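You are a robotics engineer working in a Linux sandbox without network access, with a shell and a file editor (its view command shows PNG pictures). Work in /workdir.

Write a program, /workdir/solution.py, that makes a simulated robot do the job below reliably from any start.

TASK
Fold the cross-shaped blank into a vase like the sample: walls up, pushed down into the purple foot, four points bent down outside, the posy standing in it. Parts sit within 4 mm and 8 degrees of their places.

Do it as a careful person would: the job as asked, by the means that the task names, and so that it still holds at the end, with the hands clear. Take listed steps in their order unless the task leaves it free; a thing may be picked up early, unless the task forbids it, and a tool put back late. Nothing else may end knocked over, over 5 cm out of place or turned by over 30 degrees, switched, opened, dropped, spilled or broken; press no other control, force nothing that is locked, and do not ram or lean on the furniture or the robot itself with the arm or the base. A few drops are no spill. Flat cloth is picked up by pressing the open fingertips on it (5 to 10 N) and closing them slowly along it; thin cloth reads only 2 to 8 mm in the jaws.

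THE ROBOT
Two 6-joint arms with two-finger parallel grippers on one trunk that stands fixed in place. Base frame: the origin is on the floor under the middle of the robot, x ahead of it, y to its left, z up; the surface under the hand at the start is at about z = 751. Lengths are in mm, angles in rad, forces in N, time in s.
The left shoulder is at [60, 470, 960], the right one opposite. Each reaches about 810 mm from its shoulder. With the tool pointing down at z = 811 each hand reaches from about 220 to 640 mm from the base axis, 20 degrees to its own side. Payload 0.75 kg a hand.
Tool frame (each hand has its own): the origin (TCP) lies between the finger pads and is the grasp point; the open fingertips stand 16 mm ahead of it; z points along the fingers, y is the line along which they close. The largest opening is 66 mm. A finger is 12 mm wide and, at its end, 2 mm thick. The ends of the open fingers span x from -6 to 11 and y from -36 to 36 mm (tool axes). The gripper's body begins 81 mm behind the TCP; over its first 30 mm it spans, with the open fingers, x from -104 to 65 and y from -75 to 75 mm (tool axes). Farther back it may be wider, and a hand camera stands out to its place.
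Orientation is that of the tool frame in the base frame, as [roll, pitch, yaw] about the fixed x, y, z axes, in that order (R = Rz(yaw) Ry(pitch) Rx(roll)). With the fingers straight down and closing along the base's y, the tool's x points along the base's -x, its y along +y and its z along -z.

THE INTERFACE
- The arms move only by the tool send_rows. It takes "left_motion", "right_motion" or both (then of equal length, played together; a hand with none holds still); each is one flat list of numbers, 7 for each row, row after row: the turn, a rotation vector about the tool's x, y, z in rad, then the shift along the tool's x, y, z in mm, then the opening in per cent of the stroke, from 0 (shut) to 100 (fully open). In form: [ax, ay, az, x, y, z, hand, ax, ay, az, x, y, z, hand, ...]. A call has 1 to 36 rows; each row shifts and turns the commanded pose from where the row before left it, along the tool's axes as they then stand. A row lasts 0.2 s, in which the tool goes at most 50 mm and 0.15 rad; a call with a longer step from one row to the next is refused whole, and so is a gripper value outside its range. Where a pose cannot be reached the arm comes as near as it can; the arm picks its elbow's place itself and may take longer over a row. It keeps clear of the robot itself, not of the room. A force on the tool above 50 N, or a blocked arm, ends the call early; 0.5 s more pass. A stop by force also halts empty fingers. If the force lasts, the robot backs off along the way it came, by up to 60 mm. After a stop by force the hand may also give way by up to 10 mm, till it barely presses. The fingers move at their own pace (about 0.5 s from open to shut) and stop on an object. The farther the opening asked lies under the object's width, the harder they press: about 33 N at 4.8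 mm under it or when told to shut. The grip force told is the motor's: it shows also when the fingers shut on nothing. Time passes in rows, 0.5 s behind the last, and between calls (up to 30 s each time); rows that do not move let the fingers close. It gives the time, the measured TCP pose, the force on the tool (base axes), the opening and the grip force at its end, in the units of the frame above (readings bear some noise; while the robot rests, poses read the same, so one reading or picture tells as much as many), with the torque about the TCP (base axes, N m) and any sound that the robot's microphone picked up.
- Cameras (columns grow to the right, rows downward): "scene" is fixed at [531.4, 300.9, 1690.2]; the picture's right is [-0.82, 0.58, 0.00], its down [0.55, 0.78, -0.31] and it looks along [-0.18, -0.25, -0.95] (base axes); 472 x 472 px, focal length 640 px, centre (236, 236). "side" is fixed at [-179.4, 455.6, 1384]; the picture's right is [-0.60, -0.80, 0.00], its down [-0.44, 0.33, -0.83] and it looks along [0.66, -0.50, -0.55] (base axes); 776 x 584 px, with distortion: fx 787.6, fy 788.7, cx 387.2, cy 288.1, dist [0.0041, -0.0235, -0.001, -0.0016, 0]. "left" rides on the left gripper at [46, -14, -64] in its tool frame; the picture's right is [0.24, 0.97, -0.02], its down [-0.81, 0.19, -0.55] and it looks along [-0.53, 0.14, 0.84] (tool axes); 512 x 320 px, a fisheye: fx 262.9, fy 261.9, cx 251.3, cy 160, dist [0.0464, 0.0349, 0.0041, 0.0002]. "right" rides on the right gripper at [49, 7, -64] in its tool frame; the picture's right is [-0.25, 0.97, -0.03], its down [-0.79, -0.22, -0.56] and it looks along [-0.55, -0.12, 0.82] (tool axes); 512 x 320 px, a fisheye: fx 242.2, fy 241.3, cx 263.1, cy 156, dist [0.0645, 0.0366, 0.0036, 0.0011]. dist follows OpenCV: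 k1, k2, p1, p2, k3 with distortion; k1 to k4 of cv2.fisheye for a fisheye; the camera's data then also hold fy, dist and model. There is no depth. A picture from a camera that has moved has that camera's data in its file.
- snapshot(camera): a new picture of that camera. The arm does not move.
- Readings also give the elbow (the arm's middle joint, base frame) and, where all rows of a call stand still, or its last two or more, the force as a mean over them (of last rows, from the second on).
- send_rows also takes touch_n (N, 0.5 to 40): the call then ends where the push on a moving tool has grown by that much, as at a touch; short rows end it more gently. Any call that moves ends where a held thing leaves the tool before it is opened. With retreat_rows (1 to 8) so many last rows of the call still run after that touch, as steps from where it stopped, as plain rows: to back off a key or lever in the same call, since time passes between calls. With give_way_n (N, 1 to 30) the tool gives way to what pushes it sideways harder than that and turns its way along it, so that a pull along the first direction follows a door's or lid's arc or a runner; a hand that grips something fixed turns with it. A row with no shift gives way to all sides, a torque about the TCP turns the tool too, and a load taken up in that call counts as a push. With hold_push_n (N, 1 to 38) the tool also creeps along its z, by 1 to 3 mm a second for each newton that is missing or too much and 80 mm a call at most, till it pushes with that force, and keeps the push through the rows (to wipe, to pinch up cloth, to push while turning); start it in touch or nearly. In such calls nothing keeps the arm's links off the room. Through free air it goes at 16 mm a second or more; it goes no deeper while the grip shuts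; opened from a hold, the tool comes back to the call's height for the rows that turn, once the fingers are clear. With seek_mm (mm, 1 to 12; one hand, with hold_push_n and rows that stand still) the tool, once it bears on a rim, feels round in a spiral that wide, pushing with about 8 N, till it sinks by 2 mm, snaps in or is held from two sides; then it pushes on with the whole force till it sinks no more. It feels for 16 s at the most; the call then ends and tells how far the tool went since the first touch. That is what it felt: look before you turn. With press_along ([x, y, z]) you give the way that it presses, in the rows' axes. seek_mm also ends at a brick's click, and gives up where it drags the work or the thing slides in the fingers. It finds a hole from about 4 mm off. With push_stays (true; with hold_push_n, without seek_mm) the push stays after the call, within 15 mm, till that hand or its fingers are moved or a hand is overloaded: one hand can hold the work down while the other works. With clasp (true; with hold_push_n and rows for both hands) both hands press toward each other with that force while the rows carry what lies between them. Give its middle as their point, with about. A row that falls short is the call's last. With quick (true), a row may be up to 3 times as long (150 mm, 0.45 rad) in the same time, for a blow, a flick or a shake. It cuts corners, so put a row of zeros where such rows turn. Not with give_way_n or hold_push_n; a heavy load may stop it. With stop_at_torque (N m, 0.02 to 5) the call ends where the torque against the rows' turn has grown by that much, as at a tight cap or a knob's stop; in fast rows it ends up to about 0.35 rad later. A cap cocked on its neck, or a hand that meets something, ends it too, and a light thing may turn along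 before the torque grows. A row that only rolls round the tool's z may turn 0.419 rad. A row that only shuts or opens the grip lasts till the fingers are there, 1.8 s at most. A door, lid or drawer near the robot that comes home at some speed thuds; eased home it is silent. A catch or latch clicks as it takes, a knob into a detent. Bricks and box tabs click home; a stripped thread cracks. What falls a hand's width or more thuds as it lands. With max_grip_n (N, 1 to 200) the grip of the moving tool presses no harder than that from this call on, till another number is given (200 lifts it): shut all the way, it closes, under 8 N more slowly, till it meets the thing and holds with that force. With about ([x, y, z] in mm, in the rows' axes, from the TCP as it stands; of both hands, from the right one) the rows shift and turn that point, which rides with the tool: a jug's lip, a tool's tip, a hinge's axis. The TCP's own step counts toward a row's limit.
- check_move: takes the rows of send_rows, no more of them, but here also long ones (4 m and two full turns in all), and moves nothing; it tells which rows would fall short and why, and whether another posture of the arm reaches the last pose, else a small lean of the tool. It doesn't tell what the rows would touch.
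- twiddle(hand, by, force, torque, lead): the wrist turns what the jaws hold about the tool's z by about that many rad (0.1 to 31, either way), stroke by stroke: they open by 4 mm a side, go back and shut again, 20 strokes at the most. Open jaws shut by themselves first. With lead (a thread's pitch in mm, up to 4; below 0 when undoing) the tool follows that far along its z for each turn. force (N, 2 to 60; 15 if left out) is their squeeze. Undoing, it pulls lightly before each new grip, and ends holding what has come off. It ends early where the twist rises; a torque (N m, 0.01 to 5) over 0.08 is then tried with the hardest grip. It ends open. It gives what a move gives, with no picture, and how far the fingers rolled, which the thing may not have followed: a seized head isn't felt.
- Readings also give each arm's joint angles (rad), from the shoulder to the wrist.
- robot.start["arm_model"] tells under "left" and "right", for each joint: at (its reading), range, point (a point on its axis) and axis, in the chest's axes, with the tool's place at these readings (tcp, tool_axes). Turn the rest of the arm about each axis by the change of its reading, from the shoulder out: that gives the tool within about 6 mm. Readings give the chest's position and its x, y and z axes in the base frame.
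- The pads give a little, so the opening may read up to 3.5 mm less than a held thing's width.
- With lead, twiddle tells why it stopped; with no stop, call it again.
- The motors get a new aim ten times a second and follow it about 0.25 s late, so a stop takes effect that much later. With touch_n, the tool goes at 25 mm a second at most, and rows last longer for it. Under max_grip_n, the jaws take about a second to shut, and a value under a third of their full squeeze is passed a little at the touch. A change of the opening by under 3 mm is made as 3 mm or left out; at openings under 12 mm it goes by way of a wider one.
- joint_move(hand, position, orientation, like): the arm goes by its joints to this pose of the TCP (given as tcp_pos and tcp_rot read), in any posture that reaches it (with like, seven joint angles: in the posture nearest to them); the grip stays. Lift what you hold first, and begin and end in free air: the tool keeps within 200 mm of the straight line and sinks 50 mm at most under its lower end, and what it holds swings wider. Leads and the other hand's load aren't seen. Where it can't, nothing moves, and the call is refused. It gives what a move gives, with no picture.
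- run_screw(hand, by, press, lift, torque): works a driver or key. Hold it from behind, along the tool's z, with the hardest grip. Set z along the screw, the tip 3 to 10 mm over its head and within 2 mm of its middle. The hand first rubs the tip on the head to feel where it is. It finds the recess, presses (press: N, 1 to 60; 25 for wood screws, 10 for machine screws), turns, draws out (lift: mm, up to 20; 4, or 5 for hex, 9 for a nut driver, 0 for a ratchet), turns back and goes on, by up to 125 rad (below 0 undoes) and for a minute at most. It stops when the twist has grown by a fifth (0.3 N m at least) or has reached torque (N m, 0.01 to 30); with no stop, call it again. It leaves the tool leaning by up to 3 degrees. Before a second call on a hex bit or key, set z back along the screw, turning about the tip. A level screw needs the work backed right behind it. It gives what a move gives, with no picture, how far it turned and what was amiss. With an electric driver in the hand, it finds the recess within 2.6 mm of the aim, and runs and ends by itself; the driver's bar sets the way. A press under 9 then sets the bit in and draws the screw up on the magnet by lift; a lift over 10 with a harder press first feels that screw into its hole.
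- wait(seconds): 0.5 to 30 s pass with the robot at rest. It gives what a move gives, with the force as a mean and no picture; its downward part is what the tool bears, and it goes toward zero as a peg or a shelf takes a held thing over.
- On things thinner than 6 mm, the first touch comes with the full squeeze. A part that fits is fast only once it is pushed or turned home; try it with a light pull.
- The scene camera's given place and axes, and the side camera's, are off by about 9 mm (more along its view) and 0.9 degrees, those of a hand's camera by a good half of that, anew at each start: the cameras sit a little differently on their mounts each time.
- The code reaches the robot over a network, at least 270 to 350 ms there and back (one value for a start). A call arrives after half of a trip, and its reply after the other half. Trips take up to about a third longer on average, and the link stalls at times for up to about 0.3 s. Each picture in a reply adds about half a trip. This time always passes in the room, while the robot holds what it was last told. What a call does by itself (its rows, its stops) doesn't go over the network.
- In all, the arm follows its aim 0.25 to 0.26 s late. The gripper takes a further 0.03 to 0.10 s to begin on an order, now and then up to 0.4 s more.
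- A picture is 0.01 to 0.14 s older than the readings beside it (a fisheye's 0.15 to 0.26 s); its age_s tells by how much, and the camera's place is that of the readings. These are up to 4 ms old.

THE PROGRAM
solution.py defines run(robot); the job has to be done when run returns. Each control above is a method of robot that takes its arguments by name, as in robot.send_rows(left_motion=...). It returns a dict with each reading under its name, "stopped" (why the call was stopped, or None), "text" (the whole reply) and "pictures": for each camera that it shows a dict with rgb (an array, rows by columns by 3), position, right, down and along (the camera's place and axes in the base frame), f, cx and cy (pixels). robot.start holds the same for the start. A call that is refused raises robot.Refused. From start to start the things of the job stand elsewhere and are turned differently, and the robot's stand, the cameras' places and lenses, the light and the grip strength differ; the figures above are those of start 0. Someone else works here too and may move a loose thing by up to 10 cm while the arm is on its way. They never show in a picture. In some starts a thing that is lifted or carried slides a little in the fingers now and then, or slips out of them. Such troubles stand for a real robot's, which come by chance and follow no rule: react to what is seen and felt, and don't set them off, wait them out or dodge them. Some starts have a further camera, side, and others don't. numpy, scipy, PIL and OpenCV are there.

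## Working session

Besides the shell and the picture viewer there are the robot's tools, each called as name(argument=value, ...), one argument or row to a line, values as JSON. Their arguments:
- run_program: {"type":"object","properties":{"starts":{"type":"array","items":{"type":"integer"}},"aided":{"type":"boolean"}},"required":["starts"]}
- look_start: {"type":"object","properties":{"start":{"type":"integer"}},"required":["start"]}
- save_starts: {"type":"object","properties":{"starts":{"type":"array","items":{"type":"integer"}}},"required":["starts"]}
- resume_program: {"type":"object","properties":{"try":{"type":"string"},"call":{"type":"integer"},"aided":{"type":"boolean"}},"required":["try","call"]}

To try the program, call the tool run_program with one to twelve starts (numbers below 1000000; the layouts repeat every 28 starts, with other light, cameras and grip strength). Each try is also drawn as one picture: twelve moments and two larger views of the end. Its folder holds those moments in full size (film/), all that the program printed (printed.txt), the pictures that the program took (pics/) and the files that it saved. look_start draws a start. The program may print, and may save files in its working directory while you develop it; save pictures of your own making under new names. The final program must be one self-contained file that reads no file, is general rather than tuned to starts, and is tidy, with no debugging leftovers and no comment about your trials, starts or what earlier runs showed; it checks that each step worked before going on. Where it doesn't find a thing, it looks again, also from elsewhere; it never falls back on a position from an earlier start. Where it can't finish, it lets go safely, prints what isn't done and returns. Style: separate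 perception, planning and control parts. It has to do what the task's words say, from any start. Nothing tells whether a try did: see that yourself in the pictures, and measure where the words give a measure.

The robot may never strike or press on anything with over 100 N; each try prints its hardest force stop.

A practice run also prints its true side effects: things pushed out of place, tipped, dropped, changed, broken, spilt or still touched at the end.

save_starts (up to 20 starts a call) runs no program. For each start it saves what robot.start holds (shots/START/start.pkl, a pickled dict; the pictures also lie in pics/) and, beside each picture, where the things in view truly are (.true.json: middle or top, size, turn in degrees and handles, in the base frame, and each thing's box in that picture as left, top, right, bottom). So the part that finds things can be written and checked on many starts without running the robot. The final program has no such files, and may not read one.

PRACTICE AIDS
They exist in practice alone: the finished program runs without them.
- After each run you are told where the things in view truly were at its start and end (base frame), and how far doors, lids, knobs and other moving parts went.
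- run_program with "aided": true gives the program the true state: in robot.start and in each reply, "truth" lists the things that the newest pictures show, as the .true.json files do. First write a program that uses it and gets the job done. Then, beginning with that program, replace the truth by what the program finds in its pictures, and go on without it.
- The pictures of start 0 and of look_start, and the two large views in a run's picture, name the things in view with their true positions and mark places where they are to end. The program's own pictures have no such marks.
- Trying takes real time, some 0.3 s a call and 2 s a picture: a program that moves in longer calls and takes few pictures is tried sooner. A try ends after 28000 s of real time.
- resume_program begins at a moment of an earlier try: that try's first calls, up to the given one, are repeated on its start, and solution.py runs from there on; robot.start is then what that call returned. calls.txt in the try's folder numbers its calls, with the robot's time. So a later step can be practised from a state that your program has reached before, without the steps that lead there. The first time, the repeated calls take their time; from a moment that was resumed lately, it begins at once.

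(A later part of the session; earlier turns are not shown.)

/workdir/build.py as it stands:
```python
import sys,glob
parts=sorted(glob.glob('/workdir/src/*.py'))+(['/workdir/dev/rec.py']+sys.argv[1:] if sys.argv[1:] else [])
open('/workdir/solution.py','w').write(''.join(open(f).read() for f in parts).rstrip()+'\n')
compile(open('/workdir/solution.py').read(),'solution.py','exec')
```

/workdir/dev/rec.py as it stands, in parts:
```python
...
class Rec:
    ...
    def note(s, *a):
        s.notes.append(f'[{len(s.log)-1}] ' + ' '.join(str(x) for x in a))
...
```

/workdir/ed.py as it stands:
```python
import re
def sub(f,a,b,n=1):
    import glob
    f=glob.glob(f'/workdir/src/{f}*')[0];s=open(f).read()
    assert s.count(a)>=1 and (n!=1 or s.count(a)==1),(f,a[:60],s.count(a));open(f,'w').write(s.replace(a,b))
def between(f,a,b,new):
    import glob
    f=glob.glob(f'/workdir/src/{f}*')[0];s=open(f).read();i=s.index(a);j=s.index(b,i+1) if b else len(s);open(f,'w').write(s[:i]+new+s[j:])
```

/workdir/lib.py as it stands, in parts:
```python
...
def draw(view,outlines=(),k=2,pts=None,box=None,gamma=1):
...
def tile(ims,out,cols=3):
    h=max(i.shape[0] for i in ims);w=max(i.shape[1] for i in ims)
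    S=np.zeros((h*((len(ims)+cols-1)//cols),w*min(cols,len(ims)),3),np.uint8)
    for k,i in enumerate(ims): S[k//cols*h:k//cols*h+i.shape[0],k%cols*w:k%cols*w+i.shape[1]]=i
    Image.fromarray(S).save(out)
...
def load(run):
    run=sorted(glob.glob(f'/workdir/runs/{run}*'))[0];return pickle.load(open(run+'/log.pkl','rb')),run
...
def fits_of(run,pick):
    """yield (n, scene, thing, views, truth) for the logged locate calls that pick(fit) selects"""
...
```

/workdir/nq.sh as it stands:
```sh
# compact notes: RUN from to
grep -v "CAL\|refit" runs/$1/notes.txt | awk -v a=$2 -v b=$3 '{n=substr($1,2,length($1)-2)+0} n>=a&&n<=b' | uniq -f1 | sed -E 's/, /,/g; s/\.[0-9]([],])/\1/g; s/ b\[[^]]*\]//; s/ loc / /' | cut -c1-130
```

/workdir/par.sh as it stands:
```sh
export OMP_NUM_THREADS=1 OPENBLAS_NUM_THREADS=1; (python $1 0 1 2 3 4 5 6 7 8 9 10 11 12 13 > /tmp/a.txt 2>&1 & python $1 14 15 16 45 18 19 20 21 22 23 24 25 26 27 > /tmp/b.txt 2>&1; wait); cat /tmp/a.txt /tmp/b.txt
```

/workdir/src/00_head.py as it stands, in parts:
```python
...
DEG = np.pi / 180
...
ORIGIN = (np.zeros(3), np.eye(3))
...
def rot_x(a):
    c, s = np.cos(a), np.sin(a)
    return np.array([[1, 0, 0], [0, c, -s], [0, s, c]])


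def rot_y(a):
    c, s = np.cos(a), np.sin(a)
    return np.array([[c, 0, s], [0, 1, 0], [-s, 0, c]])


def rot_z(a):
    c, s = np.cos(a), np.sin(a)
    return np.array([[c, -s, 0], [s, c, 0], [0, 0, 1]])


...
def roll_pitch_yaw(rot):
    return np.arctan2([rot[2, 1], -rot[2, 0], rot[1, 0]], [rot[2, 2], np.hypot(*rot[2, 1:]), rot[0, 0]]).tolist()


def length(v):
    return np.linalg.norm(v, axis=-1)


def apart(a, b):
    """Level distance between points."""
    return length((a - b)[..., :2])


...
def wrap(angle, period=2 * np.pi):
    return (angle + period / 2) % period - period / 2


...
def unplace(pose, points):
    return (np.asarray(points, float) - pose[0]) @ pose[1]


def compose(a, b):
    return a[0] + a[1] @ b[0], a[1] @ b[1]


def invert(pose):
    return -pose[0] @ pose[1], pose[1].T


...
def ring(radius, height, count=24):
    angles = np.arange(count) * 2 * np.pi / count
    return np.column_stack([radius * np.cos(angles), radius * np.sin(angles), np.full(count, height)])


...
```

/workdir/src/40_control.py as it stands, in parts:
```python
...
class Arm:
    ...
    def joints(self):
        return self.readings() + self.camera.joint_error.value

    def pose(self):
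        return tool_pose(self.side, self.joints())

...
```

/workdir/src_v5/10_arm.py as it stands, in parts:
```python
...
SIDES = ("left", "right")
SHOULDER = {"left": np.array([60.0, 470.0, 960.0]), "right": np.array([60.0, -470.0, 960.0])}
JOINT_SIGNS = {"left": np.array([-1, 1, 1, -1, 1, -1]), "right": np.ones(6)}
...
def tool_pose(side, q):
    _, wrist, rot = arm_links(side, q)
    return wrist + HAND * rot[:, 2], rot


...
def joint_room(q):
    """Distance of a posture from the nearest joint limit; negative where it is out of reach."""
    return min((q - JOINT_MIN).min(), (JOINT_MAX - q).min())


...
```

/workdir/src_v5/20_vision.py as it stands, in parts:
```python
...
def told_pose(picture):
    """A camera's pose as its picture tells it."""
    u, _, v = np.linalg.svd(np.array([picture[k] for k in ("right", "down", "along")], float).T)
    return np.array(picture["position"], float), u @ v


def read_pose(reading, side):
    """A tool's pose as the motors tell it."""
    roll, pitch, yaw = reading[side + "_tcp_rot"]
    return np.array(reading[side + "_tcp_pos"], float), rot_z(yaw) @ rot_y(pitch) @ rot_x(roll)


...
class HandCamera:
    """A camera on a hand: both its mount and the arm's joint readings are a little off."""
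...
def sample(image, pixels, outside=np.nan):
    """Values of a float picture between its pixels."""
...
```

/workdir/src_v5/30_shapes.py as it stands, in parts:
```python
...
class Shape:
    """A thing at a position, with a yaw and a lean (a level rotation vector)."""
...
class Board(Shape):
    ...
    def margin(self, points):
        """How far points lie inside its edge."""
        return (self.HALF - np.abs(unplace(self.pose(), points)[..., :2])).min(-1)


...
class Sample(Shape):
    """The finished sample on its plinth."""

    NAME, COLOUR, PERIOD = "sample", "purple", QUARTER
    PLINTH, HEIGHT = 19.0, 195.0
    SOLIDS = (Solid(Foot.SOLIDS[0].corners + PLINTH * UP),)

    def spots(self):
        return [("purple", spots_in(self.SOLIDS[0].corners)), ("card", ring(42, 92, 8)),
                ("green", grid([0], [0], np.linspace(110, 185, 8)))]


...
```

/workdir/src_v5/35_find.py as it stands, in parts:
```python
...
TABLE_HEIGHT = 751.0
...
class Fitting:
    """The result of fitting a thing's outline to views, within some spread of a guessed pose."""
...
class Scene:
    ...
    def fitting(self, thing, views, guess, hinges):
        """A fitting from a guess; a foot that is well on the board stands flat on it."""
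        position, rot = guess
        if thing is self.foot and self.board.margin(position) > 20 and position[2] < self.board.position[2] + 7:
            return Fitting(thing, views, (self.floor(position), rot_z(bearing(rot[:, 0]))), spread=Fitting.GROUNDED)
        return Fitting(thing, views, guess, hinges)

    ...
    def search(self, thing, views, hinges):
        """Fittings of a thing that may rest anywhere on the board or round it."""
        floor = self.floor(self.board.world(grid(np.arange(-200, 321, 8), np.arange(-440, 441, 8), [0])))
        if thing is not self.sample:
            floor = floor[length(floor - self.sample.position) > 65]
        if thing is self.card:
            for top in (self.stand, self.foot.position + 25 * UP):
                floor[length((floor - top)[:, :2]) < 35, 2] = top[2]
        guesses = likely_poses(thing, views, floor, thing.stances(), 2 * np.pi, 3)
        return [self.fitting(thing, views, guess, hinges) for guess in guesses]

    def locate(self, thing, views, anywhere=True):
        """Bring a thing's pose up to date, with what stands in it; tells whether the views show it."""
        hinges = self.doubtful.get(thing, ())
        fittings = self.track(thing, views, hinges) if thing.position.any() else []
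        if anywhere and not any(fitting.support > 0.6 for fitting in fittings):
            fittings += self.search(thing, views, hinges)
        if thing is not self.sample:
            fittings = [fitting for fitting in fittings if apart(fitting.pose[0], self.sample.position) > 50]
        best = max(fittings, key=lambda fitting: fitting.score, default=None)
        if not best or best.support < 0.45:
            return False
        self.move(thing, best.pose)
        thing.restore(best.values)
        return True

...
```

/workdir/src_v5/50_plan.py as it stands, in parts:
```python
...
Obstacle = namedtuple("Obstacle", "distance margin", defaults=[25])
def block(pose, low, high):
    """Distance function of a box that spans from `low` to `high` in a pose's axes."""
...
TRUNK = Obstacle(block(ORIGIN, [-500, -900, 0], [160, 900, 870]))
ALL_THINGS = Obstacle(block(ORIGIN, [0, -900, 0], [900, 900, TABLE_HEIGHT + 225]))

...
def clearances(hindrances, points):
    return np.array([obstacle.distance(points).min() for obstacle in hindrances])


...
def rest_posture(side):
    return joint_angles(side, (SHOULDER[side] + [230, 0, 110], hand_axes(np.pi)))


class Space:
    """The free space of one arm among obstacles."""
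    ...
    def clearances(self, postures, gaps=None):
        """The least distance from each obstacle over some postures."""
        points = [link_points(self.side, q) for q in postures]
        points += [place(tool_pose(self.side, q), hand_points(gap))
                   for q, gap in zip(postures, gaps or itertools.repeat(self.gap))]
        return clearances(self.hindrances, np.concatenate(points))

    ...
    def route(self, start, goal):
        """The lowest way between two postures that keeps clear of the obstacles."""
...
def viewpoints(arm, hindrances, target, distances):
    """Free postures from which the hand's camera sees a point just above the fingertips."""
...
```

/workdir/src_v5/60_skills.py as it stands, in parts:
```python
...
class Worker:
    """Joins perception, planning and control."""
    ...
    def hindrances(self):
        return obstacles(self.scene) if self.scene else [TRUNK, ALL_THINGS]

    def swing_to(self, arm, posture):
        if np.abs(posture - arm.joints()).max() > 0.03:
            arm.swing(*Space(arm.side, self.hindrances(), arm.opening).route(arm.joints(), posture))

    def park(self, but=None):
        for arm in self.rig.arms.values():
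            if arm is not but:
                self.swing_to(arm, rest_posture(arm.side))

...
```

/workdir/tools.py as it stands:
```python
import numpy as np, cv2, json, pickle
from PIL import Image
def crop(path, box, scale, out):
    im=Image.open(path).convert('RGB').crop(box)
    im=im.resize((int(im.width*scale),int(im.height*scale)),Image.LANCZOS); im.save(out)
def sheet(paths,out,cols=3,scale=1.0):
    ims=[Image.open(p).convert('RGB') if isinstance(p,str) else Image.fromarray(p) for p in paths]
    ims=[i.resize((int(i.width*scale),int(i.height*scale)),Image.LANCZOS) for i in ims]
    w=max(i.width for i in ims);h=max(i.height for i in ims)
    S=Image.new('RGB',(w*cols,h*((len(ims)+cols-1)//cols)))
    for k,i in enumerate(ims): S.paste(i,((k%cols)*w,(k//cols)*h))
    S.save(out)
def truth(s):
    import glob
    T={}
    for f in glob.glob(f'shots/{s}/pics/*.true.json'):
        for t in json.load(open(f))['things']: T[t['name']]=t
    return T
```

```bash
cd /workdir && diff -r src src_v5 | grep -c '^[<>]' && timeout 560 bash par.sh sim.py | cut -c1-110; cat > dev/x21.py <<'EOF'
def experiment(R):
    W = Worker(R); W.park(); rng = np.random.default_rng(2); ok = bad = 0
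    base = np.array([[-21, 9, 116, 144, -52, 5], [-23, 4, 130, 49, -34, 60], [-30, 10, 100, 100, -25, -40], [-10, 0, 105, -120, -60, 90]])
    while ok + bad < 36:
        side = SIDES[(ok + bad) % 2]; arm = W.rig.arms[side]
        q = (base[rng.integers(4)] + rng.normal(0, 1, 6) * [6, 6, 8, 15, 8, 20]) * DEG * ([1] * 6 if side == 'left' else [-1, 1, 1, -1, 1, -1])
        if joint_room(q) < 0.05 or q[4] > -0.2 or Space(side, W.hindrances()).clearances([q]).min() < 25: continue
        try:
            W.swing_to(arm, q); e = np.abs(arm.joints() - q).max(); W.park(); ok += 1
            R.note(side, round(e / DEG, 1), round(np.abs(arm.joints() - rest_posture(side)).max() / DEG, 1))
        except Setback as s:
            bad += 1; print(s, (q / DEG).round(), R.log[-1][0]); W.park()
    print('ok', ok, 'bad', bad, 'joint moves', sum(n == 'joint_move' for n, _, _ in R.log))
EOF
python build.py dev/x21.py
```

```text
67
0: p134r f40r L L L L b215l [165,193,526]r r r r r p165r  14s
1: L L L L f199r b125l [165,288,506]l l l l l p165r  16s
2: Lsm Ls Ls Ls f54r f280l p172r b120l [296,510,445]l l l l l p296l  16s
3: p72r f31r L L L L b189l [165,217,527]r r r r r p165r  15s
4: L L L L p49r f35r b197l [165,209,526]r r r r r p165r  15s
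5: p31r f76r L L L L b196l [165,201,529]r r r r r p165r  16s
6: L L L L f78r f24l b135l [169,304,487]l l l l l p169r  20s
7: Ls Ls Ls L p17r b223l [182,183,487]r r r r r p182r  13s
8: L L L L f135r p36r b128l [171,283,526]l l l l l p171r  15s
9: L L L L f197r b127l [152,311,501]l l l l l* p152r  14s
10: Lsm Lm Lm Ls f64r b134l [166,281,525]r r r r r p166r  14s
11: p239r Ls Ls Ls L b195l [163,232,447]r r r r r p163r  14s
12: L L L L f110r b154l [166,246,530]r r r r r p166r  14s
13: L L L L f179r b144l [169,283,527]l r r r r p169r  14s
14: L L L L p65r f37r b220l [165,177,527]r r r r r p165r  15s
15: L L L L p57r f44r b190l [165,207,528]r r r r r p165r  15s
16: p169r f29r Lm Lm Lm Lm b188l [165,217,433]r r r r r p165r  16s
45: L L L L f167r b167l [168,250,528]r r r r r p168r  11s
18: p24r f62r L L L L b189l [166,209,528]r r r r r p166r  12s
19: L L L L p84r f123r b189l [165,222,525]r r r r r p165r  13s
20: f62l L L L L b189l [160,217,504]l l l l l p160l  13s
21: p150l p232r L L L L f49r b214l [166,186,527]r r r r r p166r  12s
22: L L L L f71r b248l [166,198,531]r r r r r p166r  14s
23: L L L L f95r p8r b127l [172,274,527]l l l l l p172l  16s
24: p52r f13r Ls L L L b187l [167,219,509]r r r r r p167r  14s
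25: L L L L f111r b170l [154,267,531]r p35r r r r r p176r  15s
26: L L L L f105r p32r b130l [170,271,529]l l l l l p170r  17s
27: L L L L b228l [178,195,480]r r r r r p68r p24l p111r  50s
```

run_program(
  starts=[280009],
  aided=true,
)

```text
start 280009: the simulator could not run this start; take another
```

```bash
cd /workdir && ls runs | tail -3; ls runs/047* 2>/dev/null; tail -3 runs/047*/calls.txt runs/047*/printed.txt 2>/dev/null; python - <<'EOF'
from lib import *
rng=np.random.default_rng(2)
base = np.array([[-21, 9, 116, 144, -52, 5], [-23, 4, 130, 49, -34, 60], [-30, 10, 100, 100, -25, -40], [-10, 0, 105, -120, -60, 90]])
for side in SIDES:
    n=np.zeros(4,int)
    for _ in range(200):
        k=rng.integers(4);q = (base[k] + rng.normal(0, 1, 6) * [6, 6, 8, 15, 8, 20]) * DEG * ([1] * 6 if side == 'left' else [-1, 1, 1, -1, 1, -1])
        n[k]+=not(joint_room(q) < 0.05 or q[4] > -0.2 or Space(side, [TRUNK,ALL_THINGS]).clearances([q]).min() < 25)
    print(side,n)
r=tool_pose('left',q)[1];a,b,c=roll_pitch_yaw(r);print(np.abs(rot_z(c)@rot_y(b)@rot_x(a)-r).max())
EOF
```

```text
046_start672021
046_start700024
047_start280009
pics
printed.txt
solution.py
left [0 0 0 0]
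right [0 0 0 0]
2.220446049250313e-16
```

```bash
cd /workdir && timeout 200 python - <<'EOF'
from lib import *
rng=np.random.default_rng(2);Q=[]
for n in range(4000):
    side=SIDES[len(Q)%2]
    q=rng.uniform([-35,-15,70,-150,-60,-100],[5,20,125,150,-14,100])*DEG*([1]*6 if side=='left' else [-1,1,1,-1,1,-1])
    if joint_room(q)>0.05 and Space(side,[TRUNK,ALL_THINGS]).clearances([q]).min()>30: Q.append((side,q.round(3).tolist()))
    if len(Q)==30: break
print(n,len(Q))
open('dev/x21.py','w').write(f'Q = {Q}\n'+'''
def experiment(R):
    W = Worker(R); W.park(); ok = bad = 0
    for side, q in Q:
        arm = W.rig.arms[side]; q = np.array(q)
        try:
            W.swing_to(arm, q); e = np.abs(arm.joints() - q).max(); W.park(); ok += 1
            R.note(side, round(e / DEG, 1), round(np.abs(arm.joints() - rest_posture(side)).max() / DEG, 1))
        except Setback as s:
            bad += 1; print(s, (q / DEG).round(), R.log[-1][0]); W.park()
    print('ok', ok, 'bad', bad, 'joint moves', sum(n == 'joint_move' for n, _, _ in R.log))
''')
EOF
python build.py dev/x21.py
```

```text
3999 0
```

```bash
cd /workdir && timeout 100 python - <<'EOF'
from lib import *
st=pickle.load(open(sorted(glob.glob('shots/*/start.pkl'))[0],'rb'))
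for x0 in (0,160):
    H=[TRUNK,Obstacle(block(ORIGIN,[x0,-900,0],[900,900,TABLE_HEIGHT+225]))]
    for side in SIDES:
        class A: pass
        a=A();a.side=side;a.camera=HandCamera(side,compose(invert(read_pose(st,side)),told_pose(st['pictures'][side])))
        q0=np.delete(st[side+'_joint angles'],2)*JOINT_SIGNS[side]
        print(x0,side,'rest',Space(side,H).clearances([rest_posture(side)]),'start',Space(side,H).clearances([q0]),'views',len(viewpoints(a,H,np.array([400,SHOULDER[side][1]/4,TABLE_HEIGHT]),(480,))),'route',len(Space(side,H).route(q0,rest_posture(side))))
import collections;C=collections.Counter();low=[]
for f in sorted(glob.glob('shots/*/start.pkl')):
    st=pickle.load(open(f,'rb'))
    for side in SIDES:
        q0=np.delete(st[side+'_joint angles'],2)*JOINT_SIGNS[side];low.append(Space(side,H).clearances([q0]).min())
        try: C[len(Space(side,H).route(q0,rest_posture(side)))]+=1
        except Setback: C['none']+=1
print(C,np.min(low),np.max(low))
EOF
```

```text
0 left rest [ 81.79 -24.21] start [ 76.55 -29.45] views 0 route 1
0 right rest [ 81.79 -24.21] start [ 74.24 -31.76] views 0 route 1
160 left rest [81.79 64.95] start [76.55 20.45] views 29 route 1
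160 right rest [81.79 64.95] start [74.24  7.63] views 29 route 1
Counter({1: 138}) -24.60641911577818 63.16584216764153
```

```bash
cd /workdir && python - <<'EOF'
from ed import *
sub('50','ALL_THINGS = Obstacle(block(ORIGIN, [0, -900, 0]','ALL_THINGS = Obstacle(block(ORIGIN, [160, -900, 0]')
EOF
timeout 200 python - <<'EOF'
from lib import *
rng=np.random.default_rng(2);Q=[]
for n in range(4000):
    side=SIDES[len(Q)%2]
    q=rng.uniform([-35,-15,70,-150,-60,-100],[5,20,125,150,-14,100])*DEG*([1]*6 if side=='left' else [-1,1,1,-1,1,-1])
    if joint_room(q)>0.05 and Space(side,[TRUNK,ALL_THINGS]).clearances([q]).min()>30: Q.append((side,q.round(3).tolist()))
    if len(Q)==30: break
print(n,len(Q))
s=open('dev/x21.py').read();open('dev/x21.py','w').write(f'Q = {Q}\n'+s[s.index('\n')+1:])
EOF
python build.py dev/x21.py; grep -n "while " src/*.py
```

```text
35 30
src/40_control.py:181:    """Waypoints that keep the rolling joints still while the wrist passes through straight."""
src/50_plan.py:213:    while len(chosen) < min(count, len(postures)):
src/50_plan.py:216:    while chosen:
src/55_motions.py:270:    """Spread a point outward while the other finger braces the far wall, then pinch it to its wall."""
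src/55_motions.py:359:    while gains.max() > 0:
src/60_skills.py:91:            while len(views) < count:
src/70_job.py:172:    while setbacks_in_a_row < 5:
src/70_job.py:177:            while stage := next_stage(worker.scene, tried):
```

run_program(
  starts=[280009],
  aided=true,
)

```text
start 280009: the program ran to its end; ended at 577 s after 182 calls; force stops 0; side effects: none; picture: runs/048_start280009/film.png
truly, at the start (base frame, mm): purple vase foot middle [489.0, -49.0, 767.0], turned -124.0 degrees; blossom vase blank middle [376.0, 147.0, 780.0], turned 100.0 degrees; paper posy middle [328.0, -119.0, 836.0], turned -29.0 degrees; blossom vase blank back point middle [267.0, 128.0, 780.0], turned to -0.0 degrees (shut -122.0, open 0.0); blossom vase blank back wall middle [314.0, 136.0, 780.0], turned to -0.1 degrees (shut 90.0, open 0.0); blossom vase blank left wall middle [387.0, 84.0, 780.0], turned to -0.2 degrees (shut 90.0, open 0.0); blossom vase blank right wall middle [366.0, 209.0, 780.0], turned to -0.2 degrees (shut 90.0, open 0.0); blossom vase blank left point middle [395.0, 37.0, 780.0], turned to -0.0 degrees (shut -122.0, open 0.0); sample vase middle [433.0, -250.0, 847.0], turned -89.0 degrees; blossom vase blank right point middle [358.0, 256.0, 780.0], turned to -0.0 degrees (shut -122.0, open 0.0); blossom vase blank front wall middle [438.0, 157.0, 780.0], turned to -0.1 degrees (shut 90.0, open 0.0); folding board middle [377.0, -6.0, 761.0], turned -89.0 degrees; blossom vase blank front point middle [486.0, 165.0, 780.0], turned to -0.0 degrees (shut -122.0, open 0.0); crumpled green paper ball middle [555.0, 186.0, 755.0], turned -93.0 degrees; cotton swab middle [613.0, 103.0, 783.0], turned -75.0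 degrees; cotton swab middle [614.0, 108.0, 779.0], turned -100.0 degrees
truly, at the end (base frame, mm): purple vase foot middle [489.0, -49.0, 767.0], turned -124.0 degrees; blossom vase blank middle [376.0, 147.0, 780.0], turned 100.0 degrees; paper posy middle [328.0, -119.0, 836.0], turned -29.0 degrees; blossom vase blank right point middle [358.0, 256.0, 780.0], turned to -0.0 degrees (shut -122.0, open 0.0); sample vase middle [433.0, -250.0, 847.0], turned -89.0 degrees; blossom vase blank right wall middle [366.0, 209.0, 780.0], turned to -0.2 degrees (shut 90.0, open 0.0); wooden plaque middle [527.0, -533.0, 744.0], turned -56.0 degrees; blossom vase blank back wall middle [314.0, 136.0, 780.0], turned to -0.1 degrees (shut 90.0, open 0.0); red origami paper middle [576.0, 377.0, 742.0], its own corners [[494.0, 444.0, 742.0], [509.0, 295.0, 745.0], [659.0, 310.0, 742.0], [643.0, 459.0, 745.0]], 100% lying open; green origami paper middle [575.0, 582.0, 742.0], its own corners [[505.0, 661.0, 745.0], [496.0, 512.0, 742.0], [646.0, 503.0, 746.0], [654.0, 653.0, 742.0]], 100% lying open; bone folder middle [577.0, -343.0, 745.0], turned -19.0 degrees; blossom vase blank back point middle [267.0, 128.0, 780.0], turned to -0.0 degrees (shut -122.0, open 0.0)
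truly, parts that move: blossom vase blank back point turns from -122 (shut) to 0 (open) degrees: -0 at the start, -0 to -0 on the way, -0 at the end; blossom vase blank back wall turns from 90 (shut) to 0 (open) degrees: -0.1 at the start, -0.1 to -0.1 on the way, -0.1 at the end; blossom vase blank left wall turns from 90 (shut) to 0 (open) degrees: -0.2 at the start, -0.2 to -0.2 on the way, -0.2 at the end; blossom vase blank right wall turns from 90 (shut) to 0 (open) degrees: -0.2 at the start, -0.2 to -0.2 on the way, -0.2 at the end; blossom vase blank left point turns from -122 (shut) to 0 (open) degrees: -0 at the start, -0 to -0 on the way, -0 at the end; blossom vase blank right point turns from -122 (shut) to 0 (open) degrees: -0 at the start, -0 to -0 on the way, -0 at the end; blossom vase blank front wall turns from 90 (shut) to 0 (open) degrees: -0.1 at the start, -0.1 to -0.1 on the way, -0.1 at the end; blossom vase blank front point turns from -122 (shut) to 0 (open) degrees: -0 at the start, -0 to -0 on the way, -0 at the end
ok 30 bad 0 joint moves 60
```

```bash
cd /workdir && python build.py && awk '{printf "%s/%s ", $3,$4}' runs/048*/notes.txt; echo; bash nq.sh 046_start616018 0 75; timeout 250 python - <<'EOF'
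from lib import *
for n,S,th,V,T in fits_of('046_start616018',lambda f:f[1]=='sample'):
    c=np.array(T['sample vase']['centre'])-[0,0,60]
    tile([cv2.resize(draw(v,k=1,pts=c+ring(50,0)),None,fx=330/v.rgb.shape[1],fy=330/v.rgb.shape[1])[:260] for v in V],'v/a.png',4);print(len(V));break
EOF
```

```text
1.1/0.3 1.1/0.7 1.0/0.3 0.8/1.0 1.0/0.7 0.8/0.8 1.0/0.8 0.7/0.8 1.0/0.5 1.6/0.7 1.7/0.6 1.1/0.9 0.9/0.6 0.9/0.7 1.1/0.6 1.0/0.5 1.0/0.4 0.9/0.6 1.1/0.7 0.9/0.8 1.0/0.8 0.9/0.7 1.0/1.1 0.8/0.7 0.7/0.7 1.1/0.5 1.1/0.4 1.0/1.1 0.9/0.7 1.0/1.1 
[22] #0 LOST 0.00 sample [0,0,0] y0 t0.0 ERR [-400,273,-753] y2 T0
[22] SETBACK the sample was not found
[44] #1 0.87 sample [405,-281,752] y-93 t1.4 ERR [4,-6,-1] y-1 T0
[44] #2 0.99 foot [451,-27,752] y-157 t0.9 ERR [10,-7,-1] y-0 T0
[44] #3 0.78 posy [325,-192,753] y-109 t0.1 ERR [7,-6,-0] y2 T0
[64] cal board [366,-31,753] y-3 t0.0 ERR [8,-5,-0] y-1 T0
[64] cal blank [381,117,784] y13 t0.1 ERR [12,-6,0] y-1 T0 B[0,0,0,0,0,0,0,0]
[64] cal foot [450,-27,753] y-157 t1.0 ERR [9,-7,0] y-0 T0
[64] cal posy [325,-192,754] y-109 t0.0 ERR [7,-6,0] y2 T0
[70] AT right Carry [46,8,99,0,74,-25]
8
```

View /workdir/v/a.png

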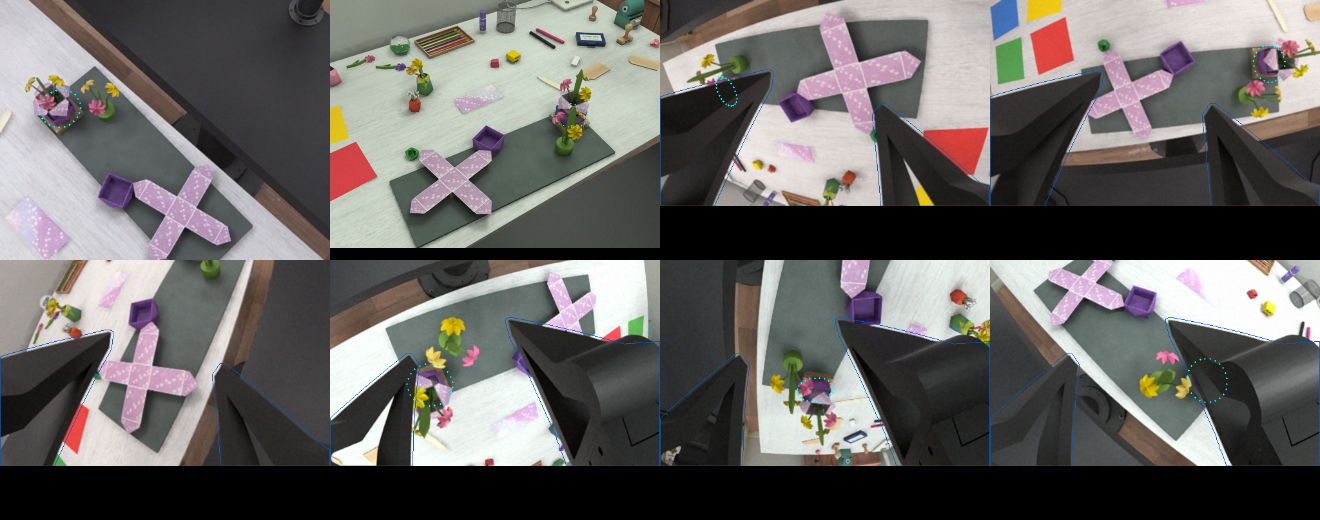

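```bash
cd /workdir && cat > t22.py <<'EOF'
from lib import *
for run in sorted(sum((glob.glob('runs/'+a+'*') for a in sys.argv[1:]),[])):
  for n,S,th,V,T in fits_of(run[5:],lambda f:f[1]=='sample'):
    if 'sample vase' not in T: continue
    c=np.array(T['sample vase']['centre']);o=[]
    for sl in (300,1500):
        Sample.SHORTLIST=sl;t=time.time()
        o.append(str([(int(apart(f.pose[0],c)),round(f.support,2),round(float(f.score),2)) for f in S.search(th,V,())])+f' {time.time()-t:.0f}s')
    print(run[5:],n,*o,flush=True)
EOF
timeout 500 python t22.py 046 044
```

```text
044_start280009 0 [(2, 0.96, 0.18), (2, 0.95, 0.18), (410, 0.0, 0.0)] 1s [(2, 0.96, 0.19), (410, 0.0, 0.0), (415, 0.0, 0.0)] 1s
044_start280023 0 [(5, 0.95, 0.16), (5, 0.94, 0.13), (660, 0.0, 0.0)] 1s [(5, 0.95, 0.14), (4, 0.9, 0.19), (707, 0.0, 0.0)] 1s
044_start308003 0 [(7, 0.87, 0.25), (241, 0.98, -0.05), (389, 0.0, -0.0)] 1s [(7, 0.87, 0.25), (241, 0.98, -0.05), (323, 0.0, -0.0)] 1s
044_start308004 0 [(6, 0.89, 0.2), (710, 0.0, -0.0), (8, 0.5, -0.02)] 1s [(6, 0.89, 0.2), (726, 0.0, -0.0), (710, 0.0, -0.0)] 1s
044_start308005 0 [(2, 0.92, 0.26), (680, 0.0, 0.0), (324, 0.0, 0.0)] 1s [(2, 0.92, 0.26), (680, 0.0, 0.0), (717, 0.0, 0.0)] 1s
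044_start308007 0 [(4, 0.97, 0.28), (3, 0.97, 0.33), (3, 0.53, 0.13)] 1s [(4, 0.95, 0.3), (6, 0.89, 0.25), (11, 0.56, 0.07)] 1s
044_start308010 0 [(3, 0.98, 0.2), (3, 0.95, 0.26), (412, 0.0, 0.0)] 1s [(3, 0.98, 0.2), (3, 0.95, 0.26), (412, 0.0, 0.0)] 1s
044_start308012 0 [(5, 0.93, 0.26), (1, 0.66, 0.12), (287, 0.0, 0.0)] 1s [(5, 0.93, 0.26), (1, 0.66, 0.12), (287, 0.0, 0.0)] 1s
044_start308013 0 [(0, 0.93, 0.24), (8, 0.56, 0.15), (697, 0.0, 0.0)] 1s [(0, 0.93, 0.24), (8, 0.56, 0.15), (702, 0.0, 0.0)] 1s
044_start308016 0 [(6, 0.99, 0.35), (17, 0.43, 0.01), (418, 0.0, -0.0)] 1s [(6, 0.99, 0.35), (17, 0.43, 0.01), (6, 0.97, 0.33)] 1s
044_start308017 0 [(2, 0.87, 0.18), (21, 0.33, 0.01), (8, 0.34, 0.02)] 1s [(2, 0.87, 0.18), (8, 0.34, 0.02), (19, 0.33, 0.01)] 1s
044_start308026 0 [(4, 0.85, 0.18), (5, 0.36, 0.05), (392, 0.0, -0.0)] 1s [(4, 0.85, 0.18), (5, 0.36, 0.05), (392, 0.0, -0.0)] 1s
046_start476002 0 [(9, 0.93, 0.17), (8, 0.94, 0.16), (9, 0.38, 0.01)] 1s [(7, 0.92, 0.16), (5, 0.77, 0.07), (730, 0.0, -0.0)] 1s
046_start616018 0 [(9, 0.87, 0.17), (680, 0.0, -0.0), (393, 0.0, -0.0)] 1s [(9, 0.86, 0.17), (680, 0.0, -0.0), (393, 0.0, -0.0)] 1s
046_start616018 1 [(5, 0.39, 0.06), (721, 0.0, 0.0), (692, 0.0, -0.0)] 1s [(9, 0.87, 0.12), (9, 0.87, 0.11), (721, 0.0, 0.0)] 1s
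046_start672021 0 [(14, 0.53, 0.03), (15, 0.65, 0.1), (409, 0.0, -0.0)] 1s [(14, 0.53, 0.03), (15, 0.65, 0.1), (400, 0.0, -0.0)] 1s
046_start700024 0 [(4, 0.91, 0.16), (3, 0.52, 0.06), (740, 0.0, -0.0)] 1s [(4, 0.91, 0.16), (3, 0.52, 0.06), (12, 0.29, 0.03)] 1s
```

```bash
cd /workdir && python - <<'EOF'
from ed import *
sub('35','''        """Fittings of a thing that may rest anywhere on the board or round it."""''','''        """Fittings of a thing that may rest anywhere on the board or, if it is loose, round it."""''')
sub('35','''        if thing is not self.sample:
            floor = floor[length(floor - self.sample.position) > 65]
''','''        free = self.board.margin(floor) > 0 if thing is self.sample else length(floor - self.sample.position) > 65
        floor = floor[free]
''')
EOF
awk 'length>120' src/*.py; sed -i 's/(300,1500)/(300,)/' t22.py; timeout 500 python t22.py 046 042; python - <<'EOF'
from lib import *
from tools import truth
R=[]
for s in sorted(int(f.split('/')[1]) for f in glob.glob('shots/*/start.pkl')):
    T=truth(s)
    if 'sample vase' in T and 'folding board' in T:
        b=T['folding board'];R.append(unplace((np.array(b['centre']),rot_z(wrap((b['yaw']+90)*DEG,np.pi))),T['sample vase']['centre']))
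print(len(R),np.min(R,0),np.max(R,0))
EOF
cat dev/x5.py
```

```text
042_start126019 0 [(1, 0.94, 0.28), (8, 0.63, 0.13), (10, 0.6, 0.19)] 1s
042_start154024 0 [(2, 0.95, 0.12), (418, 0.0, 0.0), (9, 0.48, 0.01)] 1s
042_start195 0 [(9, 0.85, 0.15), (9, 0.87, 0.16), (15, 0.45, 0.09)] 0s
042_start280001 0 [(12, 0.74, 0.09), (12, 0.67, 0.09), (154, 0.99, -0.0)] 1s
042_start280002 0 [(9, 0.85, 0.27), (9, 0.89, 0.27), (11, 0.4, 0.04)] 1s
042_start280006 0 [(3, 0.97, 0.15), (4, 0.79, 0.09), (8, 0.52, 0.04)] 1s
042_start280009 0 [(2, 0.95, 0.18), (411, 0.0, 0.0), (5, 0.31, 0.01)] 1s
042_start280020 0 [(3, 0.95, 0.16), (22, 0.36, -0.0), (4, 0.99, 0.18)] 1s
042_start280021 0 [(17, 0.95, 0.31), (24, 0.63, 0.09), (17, 0.94, 0.3)] 1s
042_start280023 0 [(3, 0.66, 0.05), (5, 0.94, 0.15), (417, 0.0, -0.0)] 1s
042_start280025 0 [(5, 0.92, 0.17), (400, 0.0, -0.0), (24, 0.29, -0.01)] 1s
042_start280027 0 [(10, 0.95, 0.23), (409, 0.0, 0.0), (9, 0.94, 0.19)] 1s
046_start476002 0 [(9, 0.93, 0.17), (8, 0.94, 0.16), (9, 0.38, 0.01)] 1s
046_start616018 0 [(9, 0.87, 0.17), (393, 0.0, -0.0), (250, 1.0, -0.04)] 1s
046_start616018 1 [(5, 0.39, 0.06), (15, 0.57, -0.03), (5, 0.4, -0.0)] 1s
046_start672021 0 [(14, 0.53, 0.03), (15, 0.65, 0.1), (409, 0.0, -0.0)] 1s
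046_start700024 0 [(4, 0.91, 0.16), (3, 0.52, 0.06), (236, 0.99, -0.01)] 1s
64 [  49.65 -246.02   86.  ] [  54.58 -243.89   87.  ]

def job_run(R):
    """no side camera, and beliefs shifted as if things had been moved"""
    R.start = dict(R.start); R.start['pictures'] = {k: v for k, v in R.start['pictures'].items() if k != 'side'}
    rng = np.random.default_rng(int(R.start['pictures']['scene']['rgb'].sum())); global next_stage, plan_room
    old = next_stage; seen = set()
    def shove(S, th):
        for _ in range(200):
            p = th.position + rng.uniform(20, 100) * heading(rng.uniform(0, 6.3))
            others = [t for t in (S.foot, S.posy, S.sample) if t not in S.load(th)]
            if S.board.margin(p) > 30 and all(apart(p, t.position) > 120 for t in others) and apart(p, S.stand) > 110:
                S.move(th, (p, rot_z(rng.uniform(-.4, .4)) @ th.pose()[1])); R.note('SHOVE', against_truth(th, R.truth)); return
    def next_stage(S, tried):
        st = old(S, tried)
        if st and st.result not in seen:
            seen.add(st.result)
            th = {'blank set in the foot': S.foot, 'blank pushed down': S.foot, 'four points bent down': S.foot, 'posy standing in the vase': [S.posy, S.foot][rng.integers(2)], 'walls up': S.posy}.get(st.result)
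            if th and rng.random() < .6 and not S.posy.lies: shove(S, th); st = old(S, tried)
        return st
    _job_run(R)
```

```bash
cd /workdir && cat > t22.py <<'EOF'
from lib import *
R={}
for run in sorted(sum((glob.glob('runs/'+a+'*') for a in sys.argv[1:]),[])):
  for n,S,th,V,T in fits_of(run[5:],lambda f:f[1]=='sample'):
    if 'sample vase' not in T: continue
    c=np.array(T['sample vase']['centre'])
    for sub in (V,[v for v in V if v.camera.name!='side'],V[:-1],V[:-2]+V[-1:]):
      for sl in (300,2000):
        for gr in (0,1):
          Sample.SHORTLIST=sl;Sample.SPREAD=Fitting.GROUNDED if gr else Shape.SPREAD
          f=max(S.search(th,sub,()),key=lambda f:f.score);R.setdefault((sl,gr),[]).append((apart(f.pose[0],c),f.support,f.score))
for k,r in R.items():
    r=np.array(r);ok=r[:,1]>0.45;print(k,len(r),'found',(ok&(r[:,0]<25)).sum(),'wrong',r[ok&(r[:,0]>25),2].round(2),'low scores',np.sort(r[ok&(r[:,0]<25),2])[:4].round(2))
EOF
export OMP_NUM_THREADS=1 OPENBLAS_NUM_THREADS=1; timeout 560 python t22.py 046 044 042
```

```text
(300, 0) 116 found 113 wrong [] low scores [0.04 0.04 0.06 0.07]
(300, 1) 116 found 115 wrong [] low scores [0.09 0.11 0.12 0.12]
(2000, 0) 116 found 115 wrong [] low scores [0.04 0.04 0.08 0.08]
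(2000, 1) 116 found 116 wrong [] low scores [0.09 0.11 0.12 0.12]
```

```bash
cd /workdir && python - <<'EOF'
from ed import *
sub('30','''    PLINTH, HEIGHT = 19.0, 195.0
''','''    SHORTLIST = 2000
    PLINTH, HEIGHT = 19.0, 195.0
''')
sub('35','''        """A fitting from a guess; a foot that is well on the board stands flat on it."""
        position, rot = guess
        if thing is self.foot and self.board.margin(position) > 20 and position[2] < self.board.position[2] + 7:
''','''        """A fitting from a guess; a foot or sample that is well on the board stands flat on it."""
        position, rot = guess
        on_board = self.board.margin(position) > 20 and position[2] < self.board.position[2] + 7
        if on_board and thing in (self.foot, self.sample):
''')
sub('35','if not best or best.support < 0.45:','if not best or best.support < 0.45 or best.score <= 0:')
EOF
awk 'length>120' src/*.py; cp -r src src_v6; python build.py dev/full.py
```

```text
(no output)
```

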